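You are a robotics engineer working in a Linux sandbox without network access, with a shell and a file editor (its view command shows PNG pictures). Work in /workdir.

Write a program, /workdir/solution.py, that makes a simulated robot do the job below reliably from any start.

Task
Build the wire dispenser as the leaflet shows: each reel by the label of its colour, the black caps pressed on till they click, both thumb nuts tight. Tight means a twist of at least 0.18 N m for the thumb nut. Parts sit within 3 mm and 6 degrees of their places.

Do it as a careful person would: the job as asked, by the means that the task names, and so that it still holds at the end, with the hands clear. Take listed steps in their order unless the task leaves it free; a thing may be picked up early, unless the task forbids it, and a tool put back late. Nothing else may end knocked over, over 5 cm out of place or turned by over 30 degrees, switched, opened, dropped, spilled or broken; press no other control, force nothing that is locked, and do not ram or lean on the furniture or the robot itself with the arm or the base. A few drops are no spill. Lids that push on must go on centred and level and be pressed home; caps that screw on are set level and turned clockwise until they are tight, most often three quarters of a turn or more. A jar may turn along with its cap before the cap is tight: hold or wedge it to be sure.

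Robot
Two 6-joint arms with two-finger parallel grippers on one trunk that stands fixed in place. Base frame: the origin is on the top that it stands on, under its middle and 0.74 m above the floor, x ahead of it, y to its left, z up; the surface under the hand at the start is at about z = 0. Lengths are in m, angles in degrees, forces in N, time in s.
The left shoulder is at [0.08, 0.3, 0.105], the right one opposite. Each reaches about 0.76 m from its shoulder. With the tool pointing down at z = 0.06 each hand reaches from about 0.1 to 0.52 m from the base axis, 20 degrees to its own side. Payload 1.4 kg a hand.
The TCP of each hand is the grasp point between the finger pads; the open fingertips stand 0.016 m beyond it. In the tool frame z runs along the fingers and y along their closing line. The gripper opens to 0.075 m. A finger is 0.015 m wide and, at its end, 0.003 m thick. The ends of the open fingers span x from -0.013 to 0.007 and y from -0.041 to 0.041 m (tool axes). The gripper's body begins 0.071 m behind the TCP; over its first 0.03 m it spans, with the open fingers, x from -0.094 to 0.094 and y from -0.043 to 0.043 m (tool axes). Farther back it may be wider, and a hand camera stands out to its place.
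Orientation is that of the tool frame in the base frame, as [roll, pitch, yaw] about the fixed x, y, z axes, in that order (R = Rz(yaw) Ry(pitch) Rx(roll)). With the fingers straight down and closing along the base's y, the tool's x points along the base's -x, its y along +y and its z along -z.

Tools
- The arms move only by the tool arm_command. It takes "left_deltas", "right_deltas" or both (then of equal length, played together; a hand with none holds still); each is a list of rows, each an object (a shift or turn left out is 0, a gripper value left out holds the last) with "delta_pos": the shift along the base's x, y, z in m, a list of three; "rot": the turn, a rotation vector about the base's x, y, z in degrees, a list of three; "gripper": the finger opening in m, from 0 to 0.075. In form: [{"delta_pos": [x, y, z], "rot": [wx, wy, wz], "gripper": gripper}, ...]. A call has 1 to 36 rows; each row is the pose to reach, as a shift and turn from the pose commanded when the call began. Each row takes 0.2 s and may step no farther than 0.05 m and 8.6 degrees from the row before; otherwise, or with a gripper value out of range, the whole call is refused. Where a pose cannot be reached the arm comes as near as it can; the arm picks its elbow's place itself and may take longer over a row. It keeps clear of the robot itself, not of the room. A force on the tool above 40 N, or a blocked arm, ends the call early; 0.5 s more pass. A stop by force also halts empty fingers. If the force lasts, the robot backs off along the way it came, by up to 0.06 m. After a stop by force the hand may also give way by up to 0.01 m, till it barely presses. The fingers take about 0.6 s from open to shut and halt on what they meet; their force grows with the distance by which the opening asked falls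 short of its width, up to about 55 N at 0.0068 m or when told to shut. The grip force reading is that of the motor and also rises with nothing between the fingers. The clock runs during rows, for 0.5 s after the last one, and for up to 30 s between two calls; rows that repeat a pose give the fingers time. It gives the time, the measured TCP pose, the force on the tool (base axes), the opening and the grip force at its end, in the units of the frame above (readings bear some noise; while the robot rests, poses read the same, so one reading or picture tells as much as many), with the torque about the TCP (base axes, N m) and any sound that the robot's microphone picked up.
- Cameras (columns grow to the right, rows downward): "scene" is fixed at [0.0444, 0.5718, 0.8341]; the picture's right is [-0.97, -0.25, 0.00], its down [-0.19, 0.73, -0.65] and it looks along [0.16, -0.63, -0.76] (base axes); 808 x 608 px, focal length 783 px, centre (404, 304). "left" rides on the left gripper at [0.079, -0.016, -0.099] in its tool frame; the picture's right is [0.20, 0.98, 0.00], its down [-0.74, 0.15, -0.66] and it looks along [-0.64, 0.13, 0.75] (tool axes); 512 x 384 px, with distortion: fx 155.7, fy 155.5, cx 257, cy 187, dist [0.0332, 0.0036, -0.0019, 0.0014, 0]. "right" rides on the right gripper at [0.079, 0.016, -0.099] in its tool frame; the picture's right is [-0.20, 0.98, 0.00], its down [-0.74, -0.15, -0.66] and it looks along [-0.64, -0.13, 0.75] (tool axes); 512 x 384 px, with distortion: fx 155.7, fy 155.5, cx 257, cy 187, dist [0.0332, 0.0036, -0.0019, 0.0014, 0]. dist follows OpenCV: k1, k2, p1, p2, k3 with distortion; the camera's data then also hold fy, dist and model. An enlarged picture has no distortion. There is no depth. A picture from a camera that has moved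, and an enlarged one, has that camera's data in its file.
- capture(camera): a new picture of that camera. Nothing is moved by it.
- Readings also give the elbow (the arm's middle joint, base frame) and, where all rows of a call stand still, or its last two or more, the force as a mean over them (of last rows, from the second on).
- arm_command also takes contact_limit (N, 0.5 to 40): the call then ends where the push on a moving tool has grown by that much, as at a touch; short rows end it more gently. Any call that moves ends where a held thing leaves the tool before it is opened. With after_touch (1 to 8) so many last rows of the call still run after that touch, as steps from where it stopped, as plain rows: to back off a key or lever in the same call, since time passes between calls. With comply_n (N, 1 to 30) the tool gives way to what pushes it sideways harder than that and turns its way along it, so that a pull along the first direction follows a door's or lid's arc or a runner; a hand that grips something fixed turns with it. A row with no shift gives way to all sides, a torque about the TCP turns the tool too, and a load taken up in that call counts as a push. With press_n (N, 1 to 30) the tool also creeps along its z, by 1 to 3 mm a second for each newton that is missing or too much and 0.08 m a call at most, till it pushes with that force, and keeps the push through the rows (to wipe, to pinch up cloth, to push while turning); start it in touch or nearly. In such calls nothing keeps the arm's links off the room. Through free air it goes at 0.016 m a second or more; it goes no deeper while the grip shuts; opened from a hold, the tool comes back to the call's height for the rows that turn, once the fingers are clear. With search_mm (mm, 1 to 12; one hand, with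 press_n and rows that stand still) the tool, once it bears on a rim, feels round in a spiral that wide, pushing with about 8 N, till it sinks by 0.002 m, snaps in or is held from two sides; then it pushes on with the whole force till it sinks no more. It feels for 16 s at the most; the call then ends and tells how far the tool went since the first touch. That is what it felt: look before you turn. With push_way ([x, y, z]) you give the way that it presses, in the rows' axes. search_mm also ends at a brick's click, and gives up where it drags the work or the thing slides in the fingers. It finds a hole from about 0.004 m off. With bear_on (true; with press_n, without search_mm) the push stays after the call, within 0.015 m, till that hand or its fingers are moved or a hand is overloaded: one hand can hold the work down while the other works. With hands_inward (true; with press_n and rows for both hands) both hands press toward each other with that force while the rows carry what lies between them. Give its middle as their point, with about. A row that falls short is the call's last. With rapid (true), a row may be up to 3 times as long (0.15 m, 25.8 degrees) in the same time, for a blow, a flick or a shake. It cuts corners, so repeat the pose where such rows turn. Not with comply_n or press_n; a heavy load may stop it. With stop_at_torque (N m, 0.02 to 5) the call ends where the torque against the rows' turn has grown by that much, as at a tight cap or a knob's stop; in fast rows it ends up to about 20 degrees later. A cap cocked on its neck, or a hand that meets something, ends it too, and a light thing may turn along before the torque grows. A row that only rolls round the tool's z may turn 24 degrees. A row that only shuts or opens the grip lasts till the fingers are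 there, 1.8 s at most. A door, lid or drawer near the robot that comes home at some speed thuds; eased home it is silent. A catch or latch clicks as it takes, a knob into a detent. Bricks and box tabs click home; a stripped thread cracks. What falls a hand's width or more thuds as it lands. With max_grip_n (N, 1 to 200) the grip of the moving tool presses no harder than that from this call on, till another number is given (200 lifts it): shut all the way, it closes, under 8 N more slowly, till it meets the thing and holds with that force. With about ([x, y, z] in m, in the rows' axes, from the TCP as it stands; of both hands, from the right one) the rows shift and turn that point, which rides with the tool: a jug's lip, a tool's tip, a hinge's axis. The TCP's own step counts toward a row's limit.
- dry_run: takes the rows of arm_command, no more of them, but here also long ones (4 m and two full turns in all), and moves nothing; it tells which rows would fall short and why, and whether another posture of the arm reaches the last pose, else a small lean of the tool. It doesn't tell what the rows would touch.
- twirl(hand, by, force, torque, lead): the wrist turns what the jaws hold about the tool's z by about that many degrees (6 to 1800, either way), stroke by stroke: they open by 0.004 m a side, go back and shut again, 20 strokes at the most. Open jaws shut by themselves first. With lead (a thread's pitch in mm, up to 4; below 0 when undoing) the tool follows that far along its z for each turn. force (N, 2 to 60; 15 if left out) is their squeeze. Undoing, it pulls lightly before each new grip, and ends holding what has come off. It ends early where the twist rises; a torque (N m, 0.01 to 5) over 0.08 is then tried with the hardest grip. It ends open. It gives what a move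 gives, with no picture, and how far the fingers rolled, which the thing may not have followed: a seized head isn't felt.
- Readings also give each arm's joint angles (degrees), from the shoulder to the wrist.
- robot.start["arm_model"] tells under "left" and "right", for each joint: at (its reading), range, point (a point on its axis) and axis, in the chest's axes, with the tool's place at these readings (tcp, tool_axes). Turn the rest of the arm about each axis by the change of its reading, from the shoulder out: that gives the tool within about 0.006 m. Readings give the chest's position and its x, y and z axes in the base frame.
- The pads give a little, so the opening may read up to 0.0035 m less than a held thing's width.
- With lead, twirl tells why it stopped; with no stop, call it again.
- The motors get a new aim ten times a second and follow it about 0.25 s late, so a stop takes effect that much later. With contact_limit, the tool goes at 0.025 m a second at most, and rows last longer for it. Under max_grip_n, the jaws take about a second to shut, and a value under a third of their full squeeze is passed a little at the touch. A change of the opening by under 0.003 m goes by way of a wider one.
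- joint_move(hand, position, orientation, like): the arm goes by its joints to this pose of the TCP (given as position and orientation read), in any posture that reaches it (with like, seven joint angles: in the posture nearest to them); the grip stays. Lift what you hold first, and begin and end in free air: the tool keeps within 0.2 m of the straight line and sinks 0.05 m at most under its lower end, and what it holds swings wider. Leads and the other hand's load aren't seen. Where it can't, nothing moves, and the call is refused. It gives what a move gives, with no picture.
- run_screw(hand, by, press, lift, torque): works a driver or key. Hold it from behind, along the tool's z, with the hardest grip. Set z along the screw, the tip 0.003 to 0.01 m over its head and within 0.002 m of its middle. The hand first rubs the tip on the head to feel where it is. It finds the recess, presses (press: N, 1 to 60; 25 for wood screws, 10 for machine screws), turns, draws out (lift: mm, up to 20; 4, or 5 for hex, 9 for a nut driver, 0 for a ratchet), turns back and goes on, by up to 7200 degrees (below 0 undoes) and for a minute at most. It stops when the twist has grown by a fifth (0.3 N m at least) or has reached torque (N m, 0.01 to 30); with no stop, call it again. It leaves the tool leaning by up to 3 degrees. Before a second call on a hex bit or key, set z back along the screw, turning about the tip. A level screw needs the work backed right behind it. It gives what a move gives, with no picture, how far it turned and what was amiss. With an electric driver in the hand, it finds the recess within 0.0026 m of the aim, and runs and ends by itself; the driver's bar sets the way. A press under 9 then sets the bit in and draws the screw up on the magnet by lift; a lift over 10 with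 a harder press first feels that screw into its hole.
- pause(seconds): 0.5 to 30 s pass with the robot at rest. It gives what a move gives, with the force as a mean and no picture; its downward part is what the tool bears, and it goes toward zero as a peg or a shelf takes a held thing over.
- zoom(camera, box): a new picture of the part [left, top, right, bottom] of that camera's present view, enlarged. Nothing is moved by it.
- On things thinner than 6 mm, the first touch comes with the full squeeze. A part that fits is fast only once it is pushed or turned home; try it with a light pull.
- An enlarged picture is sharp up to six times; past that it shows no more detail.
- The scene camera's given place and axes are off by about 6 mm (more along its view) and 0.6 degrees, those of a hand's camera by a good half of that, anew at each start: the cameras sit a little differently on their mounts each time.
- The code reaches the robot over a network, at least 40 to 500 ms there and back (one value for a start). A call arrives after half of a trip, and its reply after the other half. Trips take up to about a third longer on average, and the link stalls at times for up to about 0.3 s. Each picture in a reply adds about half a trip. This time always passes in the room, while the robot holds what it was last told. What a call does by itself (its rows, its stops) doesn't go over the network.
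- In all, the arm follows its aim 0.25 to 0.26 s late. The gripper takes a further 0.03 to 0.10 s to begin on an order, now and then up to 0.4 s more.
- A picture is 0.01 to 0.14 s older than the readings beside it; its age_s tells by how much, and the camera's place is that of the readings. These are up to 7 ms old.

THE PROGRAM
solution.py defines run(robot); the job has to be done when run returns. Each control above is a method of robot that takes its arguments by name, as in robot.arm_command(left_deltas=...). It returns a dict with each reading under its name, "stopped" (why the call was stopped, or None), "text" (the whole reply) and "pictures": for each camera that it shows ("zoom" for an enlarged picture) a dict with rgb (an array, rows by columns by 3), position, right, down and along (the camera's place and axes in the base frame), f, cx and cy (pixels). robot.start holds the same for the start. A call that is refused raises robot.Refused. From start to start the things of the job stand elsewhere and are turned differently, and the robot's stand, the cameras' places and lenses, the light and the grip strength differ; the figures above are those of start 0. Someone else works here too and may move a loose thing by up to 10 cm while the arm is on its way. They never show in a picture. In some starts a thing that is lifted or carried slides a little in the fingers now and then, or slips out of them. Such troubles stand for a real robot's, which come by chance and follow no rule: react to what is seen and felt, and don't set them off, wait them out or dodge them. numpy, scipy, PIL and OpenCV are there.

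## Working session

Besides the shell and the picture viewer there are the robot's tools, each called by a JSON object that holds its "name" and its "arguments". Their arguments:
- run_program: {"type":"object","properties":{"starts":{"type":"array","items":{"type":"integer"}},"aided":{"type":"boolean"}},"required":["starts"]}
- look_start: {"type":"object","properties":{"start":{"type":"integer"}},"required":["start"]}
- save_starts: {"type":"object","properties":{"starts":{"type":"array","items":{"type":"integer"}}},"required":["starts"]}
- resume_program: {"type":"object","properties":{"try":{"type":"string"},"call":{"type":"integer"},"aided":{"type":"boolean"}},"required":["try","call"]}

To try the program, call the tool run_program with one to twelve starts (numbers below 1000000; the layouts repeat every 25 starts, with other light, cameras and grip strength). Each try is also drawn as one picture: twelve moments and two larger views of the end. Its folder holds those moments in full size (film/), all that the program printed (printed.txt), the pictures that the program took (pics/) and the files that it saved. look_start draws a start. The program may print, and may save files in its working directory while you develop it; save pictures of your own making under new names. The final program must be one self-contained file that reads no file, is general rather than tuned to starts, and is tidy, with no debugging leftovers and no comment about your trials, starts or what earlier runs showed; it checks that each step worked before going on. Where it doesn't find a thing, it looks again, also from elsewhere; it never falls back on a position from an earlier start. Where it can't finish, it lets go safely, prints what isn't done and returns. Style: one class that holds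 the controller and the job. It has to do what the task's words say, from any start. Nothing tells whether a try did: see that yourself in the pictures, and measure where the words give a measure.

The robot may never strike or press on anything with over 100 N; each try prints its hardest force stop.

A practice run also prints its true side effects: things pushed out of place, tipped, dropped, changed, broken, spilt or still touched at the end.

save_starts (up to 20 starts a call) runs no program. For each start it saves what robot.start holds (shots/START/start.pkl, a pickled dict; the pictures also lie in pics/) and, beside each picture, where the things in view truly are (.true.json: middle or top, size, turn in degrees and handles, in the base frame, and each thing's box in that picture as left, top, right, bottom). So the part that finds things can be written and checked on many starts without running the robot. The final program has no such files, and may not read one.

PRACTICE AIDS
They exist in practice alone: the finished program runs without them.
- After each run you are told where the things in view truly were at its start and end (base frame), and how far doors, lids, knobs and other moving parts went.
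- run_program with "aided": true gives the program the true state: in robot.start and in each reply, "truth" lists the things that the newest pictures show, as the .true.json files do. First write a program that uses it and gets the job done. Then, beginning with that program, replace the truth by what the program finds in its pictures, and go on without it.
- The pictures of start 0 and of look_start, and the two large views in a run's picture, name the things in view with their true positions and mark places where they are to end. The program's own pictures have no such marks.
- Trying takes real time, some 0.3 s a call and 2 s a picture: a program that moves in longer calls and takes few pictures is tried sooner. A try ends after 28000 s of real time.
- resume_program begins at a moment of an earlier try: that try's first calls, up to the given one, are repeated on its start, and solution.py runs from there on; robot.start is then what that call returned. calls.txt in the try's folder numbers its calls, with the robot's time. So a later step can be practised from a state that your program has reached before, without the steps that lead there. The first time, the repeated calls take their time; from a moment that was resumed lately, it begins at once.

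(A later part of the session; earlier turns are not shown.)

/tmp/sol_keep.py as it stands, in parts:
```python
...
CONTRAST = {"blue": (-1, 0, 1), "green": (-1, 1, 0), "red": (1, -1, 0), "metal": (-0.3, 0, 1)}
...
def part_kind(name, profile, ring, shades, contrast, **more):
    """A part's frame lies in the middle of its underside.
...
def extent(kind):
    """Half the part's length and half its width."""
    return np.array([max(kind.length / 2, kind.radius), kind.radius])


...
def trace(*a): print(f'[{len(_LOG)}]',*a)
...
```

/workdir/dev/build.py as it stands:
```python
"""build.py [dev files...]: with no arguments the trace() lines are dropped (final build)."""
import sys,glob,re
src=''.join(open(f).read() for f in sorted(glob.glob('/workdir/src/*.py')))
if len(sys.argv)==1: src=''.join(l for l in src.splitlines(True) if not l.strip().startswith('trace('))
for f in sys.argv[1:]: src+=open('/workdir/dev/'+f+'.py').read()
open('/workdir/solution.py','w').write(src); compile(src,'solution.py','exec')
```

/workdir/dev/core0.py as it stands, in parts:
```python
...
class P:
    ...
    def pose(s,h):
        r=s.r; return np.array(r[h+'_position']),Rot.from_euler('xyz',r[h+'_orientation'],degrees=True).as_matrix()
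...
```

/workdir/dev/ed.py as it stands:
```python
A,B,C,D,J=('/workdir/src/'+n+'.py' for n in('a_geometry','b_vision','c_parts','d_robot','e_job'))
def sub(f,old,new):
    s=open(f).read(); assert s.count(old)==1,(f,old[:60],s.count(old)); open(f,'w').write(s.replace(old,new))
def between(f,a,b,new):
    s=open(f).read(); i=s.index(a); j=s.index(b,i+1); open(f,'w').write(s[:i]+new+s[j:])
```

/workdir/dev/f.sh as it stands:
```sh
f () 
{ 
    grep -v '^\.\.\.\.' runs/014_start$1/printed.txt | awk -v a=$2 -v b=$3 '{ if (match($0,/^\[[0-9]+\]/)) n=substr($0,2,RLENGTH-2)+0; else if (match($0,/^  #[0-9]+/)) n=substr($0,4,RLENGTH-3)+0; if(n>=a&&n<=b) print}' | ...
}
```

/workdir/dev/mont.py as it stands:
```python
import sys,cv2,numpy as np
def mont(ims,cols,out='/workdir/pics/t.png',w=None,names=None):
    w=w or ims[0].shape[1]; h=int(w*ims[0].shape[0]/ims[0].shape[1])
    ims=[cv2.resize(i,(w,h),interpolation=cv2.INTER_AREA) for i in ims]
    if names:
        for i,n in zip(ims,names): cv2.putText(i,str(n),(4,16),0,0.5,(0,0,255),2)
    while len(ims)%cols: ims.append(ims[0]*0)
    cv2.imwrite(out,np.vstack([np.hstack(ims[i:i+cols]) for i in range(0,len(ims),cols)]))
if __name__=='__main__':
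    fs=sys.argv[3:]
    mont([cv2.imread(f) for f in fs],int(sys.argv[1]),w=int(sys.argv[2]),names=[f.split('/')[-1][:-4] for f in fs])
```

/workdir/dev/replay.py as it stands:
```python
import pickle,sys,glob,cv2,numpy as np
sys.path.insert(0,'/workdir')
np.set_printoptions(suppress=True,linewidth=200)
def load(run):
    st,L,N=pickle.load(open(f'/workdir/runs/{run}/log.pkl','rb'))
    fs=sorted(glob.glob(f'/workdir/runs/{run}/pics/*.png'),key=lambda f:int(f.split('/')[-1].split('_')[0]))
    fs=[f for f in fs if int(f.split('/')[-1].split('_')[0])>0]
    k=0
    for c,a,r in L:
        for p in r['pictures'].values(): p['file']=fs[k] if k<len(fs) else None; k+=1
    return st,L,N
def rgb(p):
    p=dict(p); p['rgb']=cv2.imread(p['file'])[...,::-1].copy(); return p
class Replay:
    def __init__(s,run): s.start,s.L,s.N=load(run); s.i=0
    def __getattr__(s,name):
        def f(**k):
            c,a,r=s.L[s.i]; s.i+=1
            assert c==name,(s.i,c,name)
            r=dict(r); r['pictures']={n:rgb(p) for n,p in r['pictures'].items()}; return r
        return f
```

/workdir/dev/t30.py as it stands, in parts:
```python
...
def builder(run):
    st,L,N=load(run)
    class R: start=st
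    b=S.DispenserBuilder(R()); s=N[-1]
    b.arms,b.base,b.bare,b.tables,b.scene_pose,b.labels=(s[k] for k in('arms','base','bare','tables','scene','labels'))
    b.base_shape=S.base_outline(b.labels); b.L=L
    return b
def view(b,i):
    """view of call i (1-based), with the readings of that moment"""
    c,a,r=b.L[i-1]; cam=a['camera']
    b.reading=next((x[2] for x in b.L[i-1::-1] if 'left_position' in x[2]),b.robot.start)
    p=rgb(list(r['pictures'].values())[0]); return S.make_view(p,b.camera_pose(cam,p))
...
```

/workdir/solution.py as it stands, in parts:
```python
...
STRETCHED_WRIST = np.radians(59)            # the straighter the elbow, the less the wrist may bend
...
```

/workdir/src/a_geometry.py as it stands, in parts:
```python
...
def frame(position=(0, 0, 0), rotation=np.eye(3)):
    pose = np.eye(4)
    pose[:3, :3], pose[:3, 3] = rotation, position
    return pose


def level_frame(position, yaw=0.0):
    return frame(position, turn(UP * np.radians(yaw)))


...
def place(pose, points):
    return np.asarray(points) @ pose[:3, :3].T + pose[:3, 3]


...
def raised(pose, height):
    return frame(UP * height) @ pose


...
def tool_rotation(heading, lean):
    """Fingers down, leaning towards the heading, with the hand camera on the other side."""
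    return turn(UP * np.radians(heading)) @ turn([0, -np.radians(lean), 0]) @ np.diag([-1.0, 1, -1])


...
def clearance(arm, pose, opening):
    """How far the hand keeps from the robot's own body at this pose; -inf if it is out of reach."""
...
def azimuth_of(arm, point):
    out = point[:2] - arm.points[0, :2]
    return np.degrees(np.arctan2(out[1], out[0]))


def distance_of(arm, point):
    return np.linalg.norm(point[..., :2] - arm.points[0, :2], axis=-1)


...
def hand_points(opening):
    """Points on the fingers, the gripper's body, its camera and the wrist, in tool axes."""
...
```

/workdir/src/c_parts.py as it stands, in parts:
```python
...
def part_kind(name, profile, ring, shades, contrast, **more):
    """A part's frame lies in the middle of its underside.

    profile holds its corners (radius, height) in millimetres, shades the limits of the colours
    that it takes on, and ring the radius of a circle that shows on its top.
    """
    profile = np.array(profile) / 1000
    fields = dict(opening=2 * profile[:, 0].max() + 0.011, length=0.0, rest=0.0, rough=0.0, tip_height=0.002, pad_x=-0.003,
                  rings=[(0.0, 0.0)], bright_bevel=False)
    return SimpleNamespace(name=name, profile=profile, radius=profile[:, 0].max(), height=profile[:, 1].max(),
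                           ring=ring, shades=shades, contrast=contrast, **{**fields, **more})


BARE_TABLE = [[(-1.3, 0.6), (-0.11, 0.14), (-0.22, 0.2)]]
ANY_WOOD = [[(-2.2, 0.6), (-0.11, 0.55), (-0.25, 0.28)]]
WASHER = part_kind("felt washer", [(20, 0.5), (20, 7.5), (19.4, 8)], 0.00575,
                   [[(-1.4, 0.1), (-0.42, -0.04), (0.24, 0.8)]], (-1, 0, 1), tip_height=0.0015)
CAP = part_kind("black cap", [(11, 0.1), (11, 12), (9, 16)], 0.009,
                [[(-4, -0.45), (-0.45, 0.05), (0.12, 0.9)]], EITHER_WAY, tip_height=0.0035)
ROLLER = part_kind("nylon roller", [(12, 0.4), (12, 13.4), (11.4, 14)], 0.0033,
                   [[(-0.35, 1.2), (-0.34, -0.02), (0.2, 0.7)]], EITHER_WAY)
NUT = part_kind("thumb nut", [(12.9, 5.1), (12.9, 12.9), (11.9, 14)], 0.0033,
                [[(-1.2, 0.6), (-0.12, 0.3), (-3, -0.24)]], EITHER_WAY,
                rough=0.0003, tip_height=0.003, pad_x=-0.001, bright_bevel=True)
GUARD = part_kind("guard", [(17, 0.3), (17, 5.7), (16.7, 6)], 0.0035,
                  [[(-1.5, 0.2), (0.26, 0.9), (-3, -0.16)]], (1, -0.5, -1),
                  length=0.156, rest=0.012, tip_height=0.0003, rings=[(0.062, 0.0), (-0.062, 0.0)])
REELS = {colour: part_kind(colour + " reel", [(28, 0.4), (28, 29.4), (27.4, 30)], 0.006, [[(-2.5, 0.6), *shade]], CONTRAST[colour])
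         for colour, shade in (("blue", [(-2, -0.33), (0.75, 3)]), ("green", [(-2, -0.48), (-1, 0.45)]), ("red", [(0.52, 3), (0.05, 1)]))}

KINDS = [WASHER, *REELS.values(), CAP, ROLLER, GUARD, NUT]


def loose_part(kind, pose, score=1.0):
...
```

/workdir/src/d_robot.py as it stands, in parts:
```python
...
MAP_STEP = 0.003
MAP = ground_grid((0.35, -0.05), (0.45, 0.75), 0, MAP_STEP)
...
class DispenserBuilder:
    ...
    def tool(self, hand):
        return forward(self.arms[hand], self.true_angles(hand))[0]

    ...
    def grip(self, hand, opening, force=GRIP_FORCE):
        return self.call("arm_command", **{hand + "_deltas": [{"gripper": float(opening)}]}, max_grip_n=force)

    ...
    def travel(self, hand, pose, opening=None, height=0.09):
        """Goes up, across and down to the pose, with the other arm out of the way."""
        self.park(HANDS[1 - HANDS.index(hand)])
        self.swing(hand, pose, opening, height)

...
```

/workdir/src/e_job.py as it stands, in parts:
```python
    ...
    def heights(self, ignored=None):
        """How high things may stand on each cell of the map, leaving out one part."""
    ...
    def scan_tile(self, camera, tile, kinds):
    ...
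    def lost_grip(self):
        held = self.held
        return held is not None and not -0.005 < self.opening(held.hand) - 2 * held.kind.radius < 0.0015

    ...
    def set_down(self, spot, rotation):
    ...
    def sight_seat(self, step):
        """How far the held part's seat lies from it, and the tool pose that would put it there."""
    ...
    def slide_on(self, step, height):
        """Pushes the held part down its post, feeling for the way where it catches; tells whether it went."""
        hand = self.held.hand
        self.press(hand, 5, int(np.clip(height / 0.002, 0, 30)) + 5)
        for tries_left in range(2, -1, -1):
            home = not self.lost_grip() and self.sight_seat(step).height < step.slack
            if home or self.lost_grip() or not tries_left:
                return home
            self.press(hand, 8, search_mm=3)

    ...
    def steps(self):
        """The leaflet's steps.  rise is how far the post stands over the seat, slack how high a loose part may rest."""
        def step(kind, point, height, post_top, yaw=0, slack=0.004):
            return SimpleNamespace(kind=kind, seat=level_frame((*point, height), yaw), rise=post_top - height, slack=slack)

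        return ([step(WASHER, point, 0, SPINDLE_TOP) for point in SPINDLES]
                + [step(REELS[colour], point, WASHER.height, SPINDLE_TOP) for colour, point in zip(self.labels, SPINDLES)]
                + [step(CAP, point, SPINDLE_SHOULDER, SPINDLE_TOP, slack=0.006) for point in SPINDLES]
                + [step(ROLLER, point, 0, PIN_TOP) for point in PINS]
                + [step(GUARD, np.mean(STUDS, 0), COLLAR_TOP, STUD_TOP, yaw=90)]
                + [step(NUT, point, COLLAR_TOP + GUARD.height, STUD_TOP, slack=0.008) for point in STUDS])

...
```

```bash
cd /workdir && cat > /tmp/e2.py <<'E'
from ed import *
between(C,'BARE_TABLE =','KINDS =','''BARE_TABLE = [[(-1.3, 0.6), (-0.11, 0.14), (-0.22, 0.2)]]
ANY_WOOD = [[(-2.2, 0.6), (-0.11, 0.55), (-0.25, 0.28)]]
WASHER = part_kind("felt washer", [(20, 0.5), (20, 7.5), (19.4, 8)], 0.00575,
                   [[(-1.4, 0.25), (-0.42, -0.04), (0.24, 0.8)]], (-1, 0, 1), tip_height=0.0015)
CAP = part_kind("black cap", [(11, 0.1), (11, 12), (9, 16)], 0.009,
                [[(-4, -0.2), (-0.45, 0.05), (0.12, 0.9)]], EITHER_WAY, tip_height=0.0035)
ROLLER = part_kind("nylon roller", [(12, 0.4), (12, 13.4), (11.4, 14)], 0.0033,
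                   [[(-0.35, 1.2), (-0.34, -0.02), (0.2, 0.7)]], EITHER_WAY)
NUT = part_kind("thumb nut", [(12.9, 5.1), (12.9, 12.9), (11.9, 14)], 0.0033,
                [[(-1.2, 2), (-0.25, 0.3), (-3, -0.22)], [(0.1, 2), (-0.4, 0.1), (-3, -0.08)], [(0.25, 2), (-0.4, -0.05), (-3, 0.2)]],
                EITHER_WAY, rough=0.0003, tip_height=0.003, pad_x=-0.001, bright_bevel=True)
GUARD = part_kind("guard", [(17, 0.3), (17, 5.7), (16.7, 6)], 0.0035,
                  [[(-1.5, 0.2), (0.26, 0.9), (-3, -0.16)], [(-0.6, 0.8), (0.25, 0.9), (-3, 0.15)], [(-0.2, 0.8), (0.14, 0.9), (-3, 0.2)]],
                  (1, -0.5, -1), length=0.156, rest=0.012, tip_height=0.0003, rings=[(0.062, 0.0), (-0.062, 0.0)])
REELS = {colour: part_kind(colour + " reel", [(28, 0.4), (28, 29.4), (27.4, 30)], 0.006, shades, CONTRAST[colour]) for colour, shades in (
    ("blue", [[(-2.5, 0.6), (-2, -0.33), (0.75, 3)], [(-0.5, 0.8), (-2, -0.2), (0.62, 3)]]),
    ("green", [[(-2.5, 0.6), (-2, -0.48), (-1, 0.45)], [(-0.3, 0.8), (-2, -0.32), (-1, 0.3)]]),
    ("red", [[(-2.5, 0.6), (0.52, 3), (0.05, 1)], [(-0.75, 0.8), (0.32, 3), (0.2, 1)]]))}

''')
sub(C,'''shades the limits of the colours
    that it takes on, and ring''','''shades the limits of its colour
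    in plain light and under glare, and ring''')
sub(J,'''            home = not self.lost_grip() and self.sight_seat(step).height < step.slack
''','''            sight = None if self.lost_grip() else self.sight_seat(step)
            home = sight is not None and sight.height < step.slack and sight.aside < step.play
''')
sub(J,'search_mm=3','search_mm=5')
sub(J,'''        """The leaflet's steps.  rise is how far the post stands over the seat, slack how high a loose part may rest."""
        def step(kind, point, height, post_top, yaw=0, slack=0.004):
            return SimpleNamespace(kind=kind, seat=level_frame((*point, height), yaw), rise=post_top - height, slack=slack)
''','''        """The leaflet's steps.

        rise is how far the post stands over the seat; slack and play are how far over the seat and
        beside it a part may rest that is on its post but not yet fast.
        """
        def step(kind, point, height, post_top, yaw=0, slack=0.004, play=0.004):
            return SimpleNamespace(kind=kind, seat=level_frame((*point, height), yaw), rise=post_top - height, slack=slack, play=play)
''')
sub(J,'slack=0.008)','slack=0.0085, play=0.002)')
E
PYTHONPATH=dev python3 /tmp/e2.py && python3 dev/build.py hook && cd dev && cat > t58.py <<'E'
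from t30 import *
from multiprocessing import Pool
S.trace=lambda *a:None
def survey(run):
    b=builder(run); L=b.L
    i=next(i for i in range(len(L)-15) if all(c=='zoom' and a['camera']=='scene' for c,a,r in L[i:i+15]))
    for k,tile in enumerate(S.TILES):
        b.look=lambda *a:view(b,i+1+k); b.scan_tile('scene',tile,S.KINDS)
    return run+''.join(f"\n   {kind.name}: " + " ".join(f"{p.score:.2f}@{p.pose[0, 3]:.2f},{p.pose[1, 3]:.2f}" for p in sorted(b.loose, key=lambda p: -p.score) if p.kind is kind and p.score > 0.6) for kind in S.KINDS)
if __name__=='__main__':
    with Pool(2) as p: print('\n'.join(p.map(survey,sys.argv[1:])))
E
OMP_NUM_THREADS=1 python3 t58.py 014_start{25,28,29,30,32,33}
```

```text
014_start25
   felt washer: 1.00@0.21,-0.04 1.00@0.11,0.18 1.00@0.46,0.15
   blue reel: 0.99@0.27,0.21
   green reel: 1.00@0.56,0.21
   red reel: 0.98@0.13,-0.04
   black cap: 1.00@0.23,-0.30 1.00@0.38,-0.24 1.00@0.39,-0.32
   nylon roller: 1.00@0.21,-0.19 1.00@0.38,-0.40 0.96@0.47,-0.23
   guard: 0.95@0.46,-0.34
   thumb nut: 1.00@0.32,-0.38 0.99@0.35,-0.33
014_start28
   felt washer: 1.00@0.14,-0.09 1.00@0.21,-0.21 1.00@0.22,0.12
   blue reel: 0.98@0.29,0.05
   green reel: 0.99@0.45,0.10
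   red reel: 0.99@0.10,0.11
   black cap: 1.00@0.21,-0.31 1.00@0.27,-0.37 1.00@0.41,-0.38
   nylon roller: 1.00@0.21,-0.15 1.00@0.26,-0.05 1.00@0.32,-0.42
   guard: 0.93@0.50,-0.46
   thumb nut: 1.00@0.26,-0.44 0.99@0.28,-0.51
014_start29
   felt washer: 1.00@0.23,-0.22 1.00@0.23,-0.03 1.00@0.22,0.11
   blue reel: 0.99@0.38,0.03
   green reel: 0.98@0.43,0.19
   red reel: 0.93@0.15,-0.05
   black cap: 1.00@0.25,-0.36 0.95@0.30,-0.40 0.88@0.39,-0.35
   nylon roller: 1.00@0.12,-0.39 1.00@0.14,-0.33 1.00@0.26,-0.13
   guard: 0.93@0.46,-0.44
   thumb nut: 1.00@0.37,-0.53 1.00@0.27,-0.53
014_start30
   felt washer: 1.00@0.19,-0.23 1.00@0.24,-0.05 1.00@0.23,0.02
   blue reel: 0.99@0.41,0.01
   green reel: 0.95@0.54,0.10
   red reel: 0.93@0.15,0.03
   black cap: 1.00@0.22,-0.38 1.00@0.33,-0.39 1.00@0.20,-0.33
   nylon roller: 1.00@0.27,-0.55 1.00@0.16,-0.33 1.00@0.17,-0.39
   guard: 0.91@0.43,-0.47
   thumb nut: 1.00@0.28,-0.47 1.00@0.37,-0.55
014_start32
   felt washer: 1.00@0.20,-0.23 1.00@0.18,-0.11 1.00@0.42,0.01
   blue reel: 0.96@0.37,0.11
   green reel: 0.95@0.63,0.14
   red reel: 0.95@0.23,0.16
   black cap: 1.00@0.28,-0.36 1.00@0.38,-0.35 0.99@0.39,-0.40
   nylon roller: 1.00@0.25,-0.52 1.00@0.16,-0.35 1.00@0.38,-0.52
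   guard: 0.86@0.47,-0.42
   thumb nut: 1.00@0.30,-0.44 0.98@0.39,-0.47
014_start33
   felt washer: 1.00@0.24,0.23 1.00@0.27,0.10 1.00@0.43,0.31
   blue reel: 1.00@0.35,0.15
   green reel: 1.00@0.50,0.16
   red reel: 0.92@0.14,0.09
   black cap: 1.00@0.28,-0.24 0.99@0.17,-0.30 0.98@0.35,-0.29 0.60@0.11,0.27
   nylon roller: 1.00@0.20,-0.25 1.00@0.20,-0.02 1.00@0.21,-0.19 0.60@0.54,-0.33
   guard: 0.70@0.48,-0.36
   thumb nut: 0.98@0.38,-0.34 0.87@0.15,-0.39
```

```bash
cd /workdir && cat > /tmp/e3.py <<'E'
from ed import *
between(J,'''    def set_aside(self, hands):''','''    def set_down(self''','''    def free_spot(self, hands):
        """A tool pose that puts the held part on free table, if it can where one of these hands reaches it with ease."""
        held, kind, arm = self.held, self.held.kind, self.arms[self.held.hand]
        crowding, points, best = self.crowding(), hand_points(kind.opening), (np.inf, None)
        room = cv2.distanceTransform((self.heights() == 0).astype(np.uint8), cv2.DIST_L2, 5)[::6, ::6].ravel() * MAP_STEP - extent(kind)[0]
        spots = MAP[::6, ::6].reshape(-1, 3)
        strain = np.min([np.abs(distance_of(self.arms[hand], spots) - 0.31) for hand in hands], 0)
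        costs = 4 * np.maximum(strain - 0.05, 0) - 12 * np.minimum(room, 0.045) + 0.3 * np.linalg.norm(spots - self.tool(held.hand)[:3, 3], axis=1)
        usable = (room > 0.012) & (spots[:, 0] > 0.13) & (spots[:, 0] < 0.5) & (np.abs(spots[:, 1]) < 0.55) & (distance_of(arm, spots) > 0.2)
        for index, swing in itertools.product(sorted(np.flatnonzero(usable), key=costs.item), (0, -40, 40)):
            if costs[index] >= best[0]:
                break
            rotation = tool_rotation(azimuth_of(arm, spots[index]) + swing, held.lean)
            pose = frame(spots[index] - rotation @ held.grip[:3, 3], rotation)
            cost = costs[index] + crowding(place(raised(pose, 0.004), points))
            if cost < best[0] and all(clearance(arm, raised(pose, up), kind.opening) > 0.015 for up in (0, 0.04)):
                best = cost, pose
        if best[1] is None:
            raise RuntimeError(f"there is no room to set the {kind.name} down")
        return best[1]

    def set_aside(self, hands):
        pose = self.free_spot(hands)
        trace("aside", pose[:3, 3].round(3))
        self.travel(self.held.hand, raised(pose, 0.02))
        self.set_down(place(pose, self.held.grip[:3, 3]), pose[:3, :3])

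''')
E
PYTHONPATH=dev python3 /tmp/e3.py && python3 dev/build.py hook && . dev/f.sh && f 32 630 760 200 | grep -v settle | head -40
```

```text
[631] sight right 128 20 [0.23 0.16 0.26 3.54 5.7  2.98] [ 0.2 -2.4  0.8] [-0.14  0.07 -0.07]
[631] line [-0.8 -0.5 -0.2] [0. 0. 0.] [2.0, 0.7, 11.4]
[635] sight right 155 25 [0.22 0.16 0.27 3.16 7.88 2.27] [ 1.7 -0.7  2.9] [0.11 0.01 0.01]
[636] seated blue reel 0.97 [ 0.8 -0.   0.4] [-0.  -0.2 -0. ]
[636] ===== green reel [0.048 0.   ] 1219.5
[636] pick green reel [0.63  0.139 0.   ] left -16 30 1.0 relay
[642] loose green reel 1.0 [632.3 145.6  -3.4] [ 5.4 -1.4 -3.4] 0.0
[644] loose green reel 0.97 [633.6 146.8  -1.8] [1.3 1.2 1.6] -0.0
[646] take -15 30 0.067 [8.9, -3.4, 0.3]
[647] pick green reel [ 0.634  0.147 -0.002] left -45 36 1.16 relay
[650] loose green reel 1.0 [633.1 147.8  -3.6] [ 2.5 -3.  -3.6] 0.0
[652] loose green reel 0.99 [632.9 147.6  -4.2] [-0.2 -0.2 -0.7] 0.0
[654]     down [-5.2  1.  -1.4]
[654] take -45 36 0.0669 [2.2, -0.2, 6.8]
[655] pick green reel [ 0.633  0.148 -0.004] left -15 30 1.6 relay
[658] loose green reel 0.99 [632.4 145.8  -3.3] [ 5.4 -1.7 -3.3] 0.0
[660] loose green reel 0.98 [633.3 146.1  -1.8] [0.9 0.3 1.6] -0.0
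[663]     down [-1.4 -0.4 -2.7]
[664] take -15 30 0.0552 [7.3, -0.7, 4.4]
Stopped: there is no room to set the green reel down.
Stopped: there is no room to set the green reel down.
Not fitted: green reel, red reel, black cap, black cap, black cap, nylon roller, nylon roller, nylon roller, guard, thumb nut, thumb nut.
cpu 185
```

```bash
cd /workdir/runs && for d in 014*; do echo $d $(stat -c %y $d/solution.py | cut -c12-19) first $(stat -c %y $d/pics/000_scene.png | cut -c12-19) last $(stat -c %y $d/printed.txt | cut -c12-19) calls $(wc -l < $d/calls.txt) pics $(ls $d/pics/*.png | wc -l) $(tail -1 $d/calls.txt | cut -c1-50) $(grep '^cpu' $d/printed.txt); done; df -h /workdir | tail -1; du -sh .
```

```text
014_start25 23:25:44 first 00:00:00 last 23:43:57 calls 278 pics 167 278 713.3 s arm_command cpu 128
014_start26 23:26:26 first 00:00:00 last 23:29:11 calls 61 pics 43 61 99.0 s arm_command cpu 8
014_start27 23:26:22 first 00:00:00 last 23:27:59 calls 33 pics 26 33 56.9 s arm_command cpu 5
014_start28 23:26:18 first 00:00:00 last 00:27:22 calls 961 pics 497 961 2117.6 s arm_command cpu 262
014_start29 23:25:44 first 00:00:00 last 01:04:07 calls 1414 pics 631 1414 3413.8 s arm_command cpu 519
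014_start30 23:25:44 first 00:00:00 last 00:21:20 calls 880 pics 389 880 1945.7 s arm_command cpu 180
014_start32 23:25:44 first 00:00:00 last 00:09:41 calls 669 pics 405 669 1319.5 s arm_command cpu 185
014_start33 23:26:13 first 00:00:00 last 00:28:59 calls 1035 pics 480 1035 2172.6 s arm_command cpu 249
/dev/vda        252G  3.5G   78G   5% /
1.9G	.
```

```bash
cd /workdir
python3 dev/build.py hook && tail -3 solution.py
```

```text
        s=_S[0]; _NOTES.append(dict(what='state',arms=s.arms,base=s.base,bare=s.bare,tables=s.tables,scene=s.scene_pose,labels=s.labels))
        _pickle.dump((st,_LOG,_NOTES),open('log.pkl','wb'))
        print('cpu',round(_time.process_time())); print("."*1200)
```

{"name": "run_program", "arguments": {"starts": [34,35,36,37,38,39,40,41,42,43,44,45]}}

```text
start 34: the program ran to its end; ended at 1581 s after 743 calls; force stops 0; side effects: none; picture: runs/017_start34/film.png
truly, at the start (base frame, m): felt washer middle [0.466, 0.1, 0.004], turned -96.0 degrees; blue wire reel middle [0.361, 0.189, 0.015], turned 45.0 degrees; nylon roller middle [0.374, -0.531, 0.007], turned 167.0 degrees; felt washer middle [0.171, -0.071, 0.004], turned 22.0 degrees; green wire reel middle [0.424, 0.024, 0.015], turned 148.0 degrees; nylon roller middle [0.193, -0.25, 0.007], turned 44.0 degrees; felt washer middle [0.663, 0.084, 0.004], turned 167.0 degrees; red wire reel middle [0.153, 0.107, 0.015], turned -45.0 degrees; nylon roller middle [0.241, -0.233, 0.007], turned -24.0 degrees; roller guard middle [0.47, -0.427, 0.015], turned -96.0 degrees; spindle cap middle [0.283, -0.354, 0.008], turned 99.0 degrees; spindle cap middle [0.237, -0.343, 0.008], turned 164.0 degrees; spindle cap middle [0.335, -0.347,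 0.008], turned 68.0 degrees; thumb nut middle [0.315, -0.474, 0.007], turned 170.0 degrees; thumb nut middle [0.229, -0.503, 0.007], turned -4.0 degrees; yellow jig peg middle [0.405, 0.291, 0.027], turned 90.0 degrees
truly, at the end (base frame, m): blue wire reel middle [0.424, -0.095, 0.041], turned 14.0 degrees; nylon roller middle [0.311, -0.209, 0.025], turned -134.0 degrees; green wire reel middle [0.423, -0.18, 0.041], turned -176.0 degrees; nylon roller middle [0.335, -0.18, 0.025], turned 77.0 degrees; felt washer middle [0.424, -0.264, 0.022], turned 81.0 degrees; red wire reel middle [0.424, -0.265, 0.041], turned -119.0 degrees; nylon roller middle [0.312, -0.151, 0.025], turned -76.0 degrees; roller guard middle [0.323, -0.18, 0.036], turned 90.0 degrees; spindle cap middle [0.423, -0.095, 0.065], turned 159.0 degrees; spindle cap middle [0.423, -0.18, 0.065], turned -147.0 degrees; spindle cap middle [0.423, -0.265, 0.065], turned 113.0 degrees; thumb nut middle [0.323, -0.118, 0.046], turned -56.0 degrees; thumb nut middle [0.323, -0.242, 0.046], turned 123.0 degrees; teal t-shirt middle [0.212, -0.839, 0.022]
1.5, -1.4, 3.2] 0.0245
[709]     settle [-2.3 -0.7  1.3]
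[710]     settle [0.4 0.  0.6]
[712]   stroke 102 [-1.3  1.5  4.4] [0.13, -0.15, 0.06] [2.3, -0.5, 2.4] 0.0243
[715]     settle [-2.1  0.   1.5]
[716]     settle [-0.3 -0.4  0.3]
[718]   stroke 102 [-0.9  0.6  3.5] [0.08, -0.23, 0.08] [0.4, -0.5, 2.3] 0.0243
[721]     settle [-2.4 -0.4  0.9]
[722]     settle [ 0.3 -0.9 -0.1]
[724]   stroke 102 [-1.1  1.1  3.2] [0.13, -0.22, 0.08] [-2.3, 0.0, -0.1] 0.0241
[727]     settle [-2.8 -0.7  2.8]
[728]     settle [-0.2  0.4 -0.2]
  #730 t=1554.2 arm_command: stopped in row 10 (right hand) | stopped in row 10 (right hand): the torque grew by the amount asked; the commanded pose is now the measured one
[730]   stroke -129 [-0.3 -2.   3.9] [-0.05, -0.03, -0.21] [0.2, 0.9, 4.0] 0.0237
[733]     settle [-3.2 -1.4  1.6]
[734]     settle [-0.3  0.5 -1.7]
  #736 t=1567.3 arm_command: stopped in row 4 (right hand): | stopped in row 4 (right hand): the torque grew by the amount asked; the commanded pose is now the measured one
[736]   stroke -95 [ 0.4 -1.2  3. ] [-0.1, -0.1, -0.18] [0.8, 1.7, 1.9] 0.0237
[740] sight right 150 32 [0.4  0.31 0.76 4.3  8.63 2.25] [-1.1  0.9  0.3] [0.03 0.09 0.07]
[741] seated thumb nut 0.96 [ 0.1 -0.   1.2] [-0.   0.1  0. ]
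The wire dispenser is built.
cpu 140
................................................................................................................................................................................................................................................................................................................................................................................................................................................................................................................................................................................................................................................................................................................................................................................................................................................................................................................................................................................................................................................................................................................................................................................................................................................

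start 35: the program ran to its end; ended at 1914 s after 965 calls; force stops 0; side effects: none; picture: runs/017_start35/film.png
truly, at the start (base frame, m): felt washer middle [0.177, 0.007, 0.004], turned -91.0 degrees; blue wire reel middle [0.412, 0.19, 0.015], turned -47.0 degrees; nylon roller middle [0.357, -0.324, 0.007], turned 123.0 degrees; felt washer middle [0.472, 0.296, 0.004], turned 23.0 degrees; green wire reel middle [0.589, 0.244, 0.015], turned 174.0 degrees; nylon roller middle [0.257, -0.425, 0.007], turned 36.0 degrees; felt washer middle [0.212, 0.081, 0.004], turned 67.0 degrees; red wire reel middle [0.293, 0.231, 0.015], turned -113.0 degrees; nylon roller middle [0.582, -0.41, 0.007], turned 145.0 degrees; roller guard middle [0.444, -0.343, 0.015], turned -93.0 degrees; spindle cap middle [0.25, -0.243, 0.008], turned 11.0 degrees; spindle cap middle [0.328, -0.258, 0.008], turned -104.0 degrees; spindle cap middle [0.399, -0.228, 0.008], turned 66.0 degrees; thumb nut middle [0.151, -0.399, 0.007], turned -85.0 degrees; thumb nut middle [0.294, -0.322, 0.007], turned 102.0 degrees; yellow jig peg middle [0.405, 0.391, 0.027], turned 90.0 degrees
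truly, at the end (base frame, m): blue wire reel middle [0.423, 0.005, 0.041], turned -58.0 degrees; nylon roller middle [0.311, -0.051, 0.025], turned -142.0 degrees; green wire reel middle [0.423, -0.08, 0.041], turned 119.0 degrees; nylon roller middle [0.334, -0.08, 0.025], turned 126.0 degrees; red wire reel middle [0.423, -0.165, 0.041], turned -178.0 degrees; nylon roller middle [0.312, -0.109, 0.025], turned -121.0 degrees; roller guard middle [0.324, -0.079, 0.036], turned 90.0 degrees; spindle cap middle [0.423, -0.08, 0.065], turned 99.0 degrees; spindle cap middle [0.423, 0.005, 0.065], turned -58.0 degrees; spindle cap middle [0.423, -0.165, 0.065], turned -16.0 degrees; thumb nut middle [0.323, -0.142, 0.046], turned 88.0 degrees; thumb nut middle [0.323, -0.018, 0.046], turned -145.0 degrees; teal t-shirt middle [0.212, -0.739, 0.022]; red jig peg middle [0.305, 0.439, 0.027], turned 90.0 degrees
] [-2.5, -1.6, -4.1] 0.0238
[931]     settle [-3.1 -1.6  1.4]
[932]     settle [ 0.7  0.6 -0.9]
[934]   stroke 122 [-1.8  1.5  3. ] [0.03, 0.07, 0.06] [0.7, 0.0, 0.7] 0.024
[937]     settle [-1.3 -1.2  2. ]
[938]     settle [-1.6  0.2 -1. ]
[939]     settle [-0.5  0.6 -0.1]
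[941]   stroke 123 [-0.8 -0.1  3. ] [0.06, -0.19, 0.06] [-1.8, -0.2, 0.0] 0.024
[944]     settle [-3.2 -1.3  1.1]
[945]     settle [ 0.1 -0.6  1.1]
[947]   stroke 123 [-2.2  2.3  4.9] [-0.01, 0.08, 0.09] [2.6, -0.1, 5.4] 0.024
[950]     settle [0.1 0.4 2.7]
  #952 t=1889.6 arm_command: stopped in row 7 (right hand): | stopped in row 7 (right hand): the torque grew by the amount asked; the commanded pose is now the measured one
[952]   stroke -89 [ 0.6 -2.2  6.6] [-0.05, -0.09, -0.2] [0.9, 1.5, 1.9] 0.0236
[955]     settle [-2.7 -1.   1.4]
[956]     settle [-0.6 -0.4  1.4]
  #958 t=1900.7 arm_command: stopped in row 3 (right hand): | stopped in row 3 (right hand): the torque grew by the amount asked; the commanded pose is now the measured one
[958]   stroke -63 [ 1.8 -2.6  5.6] [0.05, 0.06, -0.21] [1.8, 1.8, 2.8] 0.0244
[962] sight right 189 27 [0.4  0.25 0.44 3.43 6.71 1.51] [-1.7  0.5  0.8] [ 0.03  0.11 -0.04]
[963] seated thumb nut 0.97 [-0.3 -0.   1.5] [-0.2 -0.1  0. ]
The wire dispenser is built.
cpu 172
................................................................................................................................................................................................................................................................................................................................................................................................................................................................................................................................................................................................................................................................................................................................................................................................................................................................................................................................................................................................................................................................................................................................................................................................................................................

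start 36: the program ran to its end; ended at 3021 s after 1189 calls; force stops 0; side effects: none; picture: runs/017_start36/film.png
truly, at the start (base frame, m): felt washer middle [0.213, 0.023, 0.004], turned -127.0 degrees; blue wire reel middle [0.398, 0.275, 0.015], turned -46.0 degrees; nylon roller middle [0.333, -0.301, 0.007], turned 177.0 degrees; felt washer middle [0.318, 0.106, 0.004], turned -155.0 degrees; green wire reel middle [0.552, 0.248, 0.015], turned 57.0 degrees; nylon roller middle [0.226, -0.236, 0.007], turned -101.0 degrees; felt washer middle [0.427, 0.155, 0.004], turned -163.0 degrees; red wire reel middle [0.296, 0.188, 0.015], turned 14.0 degrees; nylon roller middle [0.163, -0.076, 0.007], turned 149.0 degrees; roller guard middle [0.485, -0.346, 0.015], turned -118.0 degrees; spindle cap middle [0.213, -0.128, 0.008], turned 67.0 degrees; spindle cap middle [0.234, -0.182, 0.008], turned 175.0 degrees; spindle cap middle [0.278, -0.29, 0.008], turned -147.0 degrees; thumb nut middle [0.38, -0.406, 0.007], turned 154.0 degrees; yellow jig peg middle [0.405, 0.391, 0.027], turned 90.0 degrees; yellow jig peg middle [0.355, 0.391, 0.027], turned 90.0 degrees
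truly, at the end (base frame, m): blue wire reel middle [0.423, 0.005, 0.041], turned -114.0 degrees; nylon roller middle [0.312, -0.051, 0.025], turned -123.0 degrees; green wire reel middle [0.423, -0.08, 0.041], turned -13.0 degrees; nylon roller middle [0.311, -0.109, 0.025], turned -56.0 degrees; red wire reel middle [0.423, -0.165, 0.041], turned -28.0 degrees; nylon roller middle [0.335, -0.08, 0.025], turned 138.0 degrees; roller guard middle [0.322, -0.081, 0.036], turned -90.0 degrees; spindle cap middle [0.423, 0.005, 0.065], turned 84.0 degrees; spindle cap middle [0.423, -0.08, 0.065], turned -172.0 degrees; spindle cap middle [0.423, -0.165, 0.065], turned -114.0 degrees; thumb nut middle [0.204, -0.083, 0.007], turned -15.0 degrees; thumb nut middle [0.323, -0.018, 0.046], turned -75.0 degrees; teal t-shirt middle [0.212, -0.739, 0.022]; red jig peg middle [0.305, 0.439, 0.027], turned 90.0 degrees; blue jig peg middle [0.305, 0.391, 0.027], turned 90.0 degrees
[2.9, 1.4, 3.6] 0.0236
[1144]     settle [-1.4 -0.9  3.3]
[1145]     settle [-0.4  0.6 -1. ]
[1147]   stroke 123 [-1.9  2.2  3.3] [0.07, -0.07, 0.04] [1.7, 0.4, 4.7] 0.0237
[1150]     settle [-0.9 -0.8  1.4]
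[1152]   stroke 123 [-2.7  3.2  4.9] [0.03, -0.02, 0.02] [1.9, 0.2, 0.9] 0.024
[1155]     settle [-2.4 -1.1  1.7]
[1156]     settle [ 0.7 -0.8  0.3]
[1158]   stroke 123 [-3.2  3.5  4.4] [0.04, 0.03, 0.04] [2.1, -0.1, 4.5] 0.0237
[1161]     settle [-0.7 -0.7  0.8]
[1163]   stroke 123 [-1.9  1.4  5. ] [-0.02, 0.01, 0.04] [1.4, 1.0, 1.5] 0.0239
[1166]     settle [-1.1 -1.   1.8]
[1167]     settle [-0.9  0.6  0.2]
[1171] sight right 198 36 [0.41 0.23 0.39 3.48 7.19 1.35] [-0.7  0.6  0.4] [ 0.08  0.08 -0.08]
[1172] seated thumb nut 0.97 [ 0.6  0.2 -3.3] [-0.1  0.3 -0. ]
[1174]     settle [-1.5 -0.8  1.3]
[1175]     settle [-0.2  0.9  0.8]
[1176]     down [ 0.8 -0.5  0.2]
[1177] take 121 6 0.0242 [2.8, 2.0, 2.5]
[1179] held 0.99 0 [-1.   0.1 18.7] [ 0.   0.1 -0.9] 0.4
[1181] sight right 198 36 [0.16 0.16 0.3  2.76 5.1  1.29] [-0.8  1.  -0.4] [ 0.01  0.19 -0.05]
[1181] line [-0.7  0.3  3.8] [0. 0. 0.] [-0.5, -0.5, 5.7]
Stopped: the thumb nut will not go home.
[1181] aside [ 0.204 -0.082  0.018]
[1183] held 0.91 0 [-0.7  0.2 18.4] [ 0.2  0.1 -0.3] 0.3
Not fitted: thumb nut.
cpu 192
................................................................................................................................................................................................................................................................................................................................................................................................................................................................................................................................................................................................................................................................................................................................................................................................................................................................................................................................................................................................................................................................................................................................................................................................................................................

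start 37: the program ran to its end; ended at 1541 s after 782 calls; force stops 0; side effects: none; picture: runs/017_start37/film.png
truly, at the start (base frame, m): felt washer middle [0.229, -0.126, 0.004], turned -164.0 degrees; blue wire reel middle [0.349, 0.161, 0.015], turned 130.0 degrees; nylon roller middle [0.281, -0.354, 0.007], turned -131.0 degrees; felt washer middle [0.209, 0.026, 0.004], turned 163.0 degrees; green wire reel middle [0.426, 0.33, 0.015], turned 157.0 degrees; nylon roller middle [0.278, -0.308, 0.007], turned -91.0 degrees; felt washer middle [0.614, 0.238, 0.004], turned -131.0 degrees; red wire reel middle [0.245, 0.18, 0.015], turned -41.0 degrees; nylon roller middle [0.468, -0.198, 0.007], turned 86.0 degrees; roller guard middle [0.47, -0.307, 0.015], turned -92.0 degrees; spindle cap middle [0.25, -0.182, 0.008], turned 125.0 degrees; spindle cap middle [0.347, -0.219, 0.008], turned 9.0 degrees; spindle cap middle [0.363, -0.264, 0.008], turned 89.0 degrees; thumb nut middle [0.341, -0.328, 0.007], turned -36.0 degrees; thumb nut middle [0.384, -0.389, 0.007], turned 138.0 degrees; wooden rest middle [0.47, -0.307, 0.006], turned -92.0 degrees
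truly, at the end (base frame, m): blue wire reel middle [0.423, 0.055, 0.041], turned 122.0 degrees; nylon roller middle [0.311, -0.001, 0.025], turned -35.0 degrees; green wire reel middle [0.423, -0.03, 0.041], turned 95.0 degrees; nylon roller middle [0.334, -0.03, 0.025], turned -72.0 degrees; red wire reel middle [0.423, -0.115, 0.041], turned -84.0 degrees; nylon roller middle [0.312, -0.059, 0.025], turned 70.0 degrees; roller guard middle [0.323, -0.03, 0.036], turned 90.0 degrees; spindle cap middle [0.423, 0.055, 0.065], turned 143.0 degrees; spindle cap middle [0.423, -0.03, 0.065], turned 45.0 degrees; spindle cap middle [0.423, -0.115, 0.065], turned 124.0 degrees; thumb nut middle [0.323, 0.032, 0.046], turned 83.0 degrees; thumb nut middle [0.323, -0.092, 0.046], turned -104.0 degrees; teal t-shirt middle [0.212, -0.689, 0.022]; red jig peg middle [0.305, 0.489, 0.027], turned 90.0 degrees; blue jig peg middle [0.305, 0.441, 0.027], turned 90.0 degrees; yellow jig peg middle [0.355, 0.489, 0.027], turned 90.0 degrees
.4, 1.1, 3.7] 0.0246
[748]     settle [-2.  -0.3  2.1]
[749]     settle [-0.   0.3 -0.1]
[751]   stroke 130 [-1.1  0.7  2.3] [0.14, -0.13, 0.05] [3.6, 1.9, -0.8] 0.0243
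[754]     settle [-0.8 -0.5  2.5]
[755]     settle [-0.3 -0.2 -1.6]
[757]   stroke 130 [-1.2  1.   1.9] [-0.17, 0.29, 0.07] [4.5, 1.8, 3.2] 0.0241
[760]     settle [-1.8 -1.4  2.6]
[761]     settle [ 0.4 -0.   1. ]
[763]   stroke 130 [-1.6  1.7  3.7] [-0.07, 0.25, 0.11] [4.5, 0.7, 2.4] 0.0243
[766]     settle [-1.3 -0.1  2.9]
[767]     settle [ 0.5 -0.4 -2. ]
  #769 t=1516.6 arm_command: stopped in row 5 (right hand): | stopped in row 5 (right hand): the torque grew by the amount asked; the commanded pose is now the measured one
[769]   stroke -75 [ 1.4 -2.4  2. ] [0.03, 0.07, -0.27] [-0.2, 2.0, 1.2] 0.0245
[772]     settle [-1.6 -1.5  1.4]
[773]     settle [ 0.3 -0.4  0.1]
  #775 t=1527.4 arm_command: stopped in row 3 (right hand): | stopped in row 3 (right hand): the torque grew by the amount asked; the commanded pose is now the measured one
[775]   stroke -56 [ 2.3 -2.5  4.8] [0.2, -0.25, -0.44] [0.6, 2.2, 1.5] 0.0246
[779] sight right 185 23 [ 0.66  0.27  0.42  5.54 12.07  1.42] [-1.7  0.4  0.6] [0.08 0.11 0.1 ]
[780] seated thumb nut 1.0 [-0.2 -0.2  0.4] [ 0.1 -0.1 -0. ]
The wire dispenser is built.
cpu 134
................................................................................................................................................................................................................................................................................................................................................................................................................................................................................................................................................................................................................................................................................................................................................................................................................................................................................................................................................................................................................................................................................................................................................................................................................................................

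start 38: the program ran to its end; ended at 1820 s after 895 calls; force stops 0; side effects: none; picture: runs/017_start38/film.png
truly, at the start (base frame, m): felt washer middle [0.134, 0.224, 0.004], turned 71.0 degrees; blue wire reel middle [0.351, 0.242, 0.015], turned -113.0 degrees; nylon roller middle [0.176, 0.025, 0.007], turned 73.0 degrees; felt washer middle [0.202, 0.152, 0.004], turned 131.0 degrees; green wire reel middle [0.595, 0.253, 0.015], turned -171.0 degrees; nylon roller middle [0.234, -0.139, 0.007], turned 70.0 degrees; felt washer middle [0.45, 0.267, 0.004], turned -163.0 degrees; red wire reel middle [0.281, 0.357, 0.015], turned 125.0 degrees; nylon roller middle [0.2, -0.086, 0.007], turned 29.0 degrees; roller guard middle [0.43, -0.258, 0.015], turned -98.0 degrees; spindle cap middle [0.249, -0.247, 0.008], turned -174.0 degrees; spindle cap middle [0.318, -0.188, 0.008], turned 122.0 degrees; spindle cap middle [0.37, -0.173, 0.008], turned -112.0 degrees; thumb nut middle [0.211, -0.197, 0.007], turned -64.0 degrees; thumb nut middle [0.333, -0.306, 0.007], turned -134.0 degrees; wooden rest middle [0.43, -0.258, 0.006], turned -98.0 degrees
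truly, at the end (base frame, m): felt washer middle [0.423, -0.066, 0.022], turned -52.0 degrees; blue wire reel middle [0.423, 0.105, 0.041], turned -128.0 degrees; nylon roller middle [0.311, 0.049, 0.025], turned 82.0 degrees; felt washer middle [0.423, 0.105, 0.022], turned -179.0 degrees; green wire reel middle [0.423, 0.021, 0.041], turned 142.0 degrees; nylon roller middle [0.311, -0.009, 0.025], turned 92.0 degrees; felt washer middle [0.423, 0.021, 0.022], turned 150.0 degrees; red wire reel middle [0.424, -0.065, 0.041], turned 37.0 degrees; nylon roller middle [0.335, 0.02, 0.025], turned 23.0 degrees; roller guard middle [0.323, 0.019, 0.036], turned -90.0 degrees; spindle cap middle [0.423, 0.02, 0.065], turned -133.0 degrees; spindle cap middle [0.423, 0.105, 0.065], turned 147.0 degrees; spindle cap middle [0.423, -0.065, 0.065], turned -88.0 degrees; thumb nut middle [0.323, 0.082, 0.046], turned 109.0 degrees; thumb nut middle [0.323, -0.042, 0.046], turned -31.0 degrees; teal t-shirt middle [0.212, -0.639, 0.022]
] [5.7, -0.1, 5.4] 0.0235
[861]     settle [-2.1 -1.7  1.6]
[862]     settle [-0.4 -0.7  0.6]
[864]   stroke 136 [ 2.2 -2.2  3.7] [-0.07, 0.01, 0.03] [0.2, -2.1, 2.3] 0.0236
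[867]     settle [-2.1 -2.2  2. ]
[868]     settle [0.9 0.1 0.9]
[870]   stroke 136 [ 1.8 -1.7  3.9] [0.13, -0.18, 0.07] [3.5, 0.0, 4.6] 0.0237
[873]     settle [-1.8 -1.1  3. ]
[874]     settle [-0.6 -0.4 -1.4]
[876]   stroke 137 [ 2.2 -2.3  1.8] [-0.11, 0.14, 0.15] [3.7, 0.4, 2.0] 0.0237
[879]     settle [-2.1 -2.2  2.7]
[880]     settle [ 0.2  0.2 -0.1]
  #882 t=1796.2 arm_command: stopped in row 4 (right hand): | stopped in row 4 (right hand): the torque grew by the amount asked; the commanded pose is now the measured one
[882]   stroke -62 [ 2.6 -0.6  4.5] [-0.03, 0.12, -0.26] [3.1, 3.1, 3.4] 0.0235
[885]     settle [-2.4 -2.4  3.5]
[886]     settle [ 0.1 -0.6 -0.3]
  #888 t=1806.5 arm_command: stopped in row 3 (right hand): | stopped in row 3 (right hand): the torque grew by the amount asked; the commanded pose is now the measured one
[888]   stroke -50 [ 2.9 -1.5  4.4] [-0.3, 0.24, -0.49] [3.9, 5.2, 3.9] 0.0246
[892] sight right 198 36 [ 0.56  0.23  0.38  4.61 10.57  1.23] [-0.7  0.5  0.4] [0.13 0.09 0.08]
[893] seated thumb nut 0.98 [0.6 0.3 0.4] [-0.2  0.4 -0. ]
The wire dispenser is built.
cpu 208
................................................................................................................................................................................................................................................................................................................................................................................................................................................................................................................................................................................................................................................................................................................................................................................................................................................................................................................................................................................................................................................................................................................................................................................................................................................

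start 39: the program ran to its end; ended at 1699 s after 815 calls; force stops 0; side effects: none; picture: runs/017_start39/film.png
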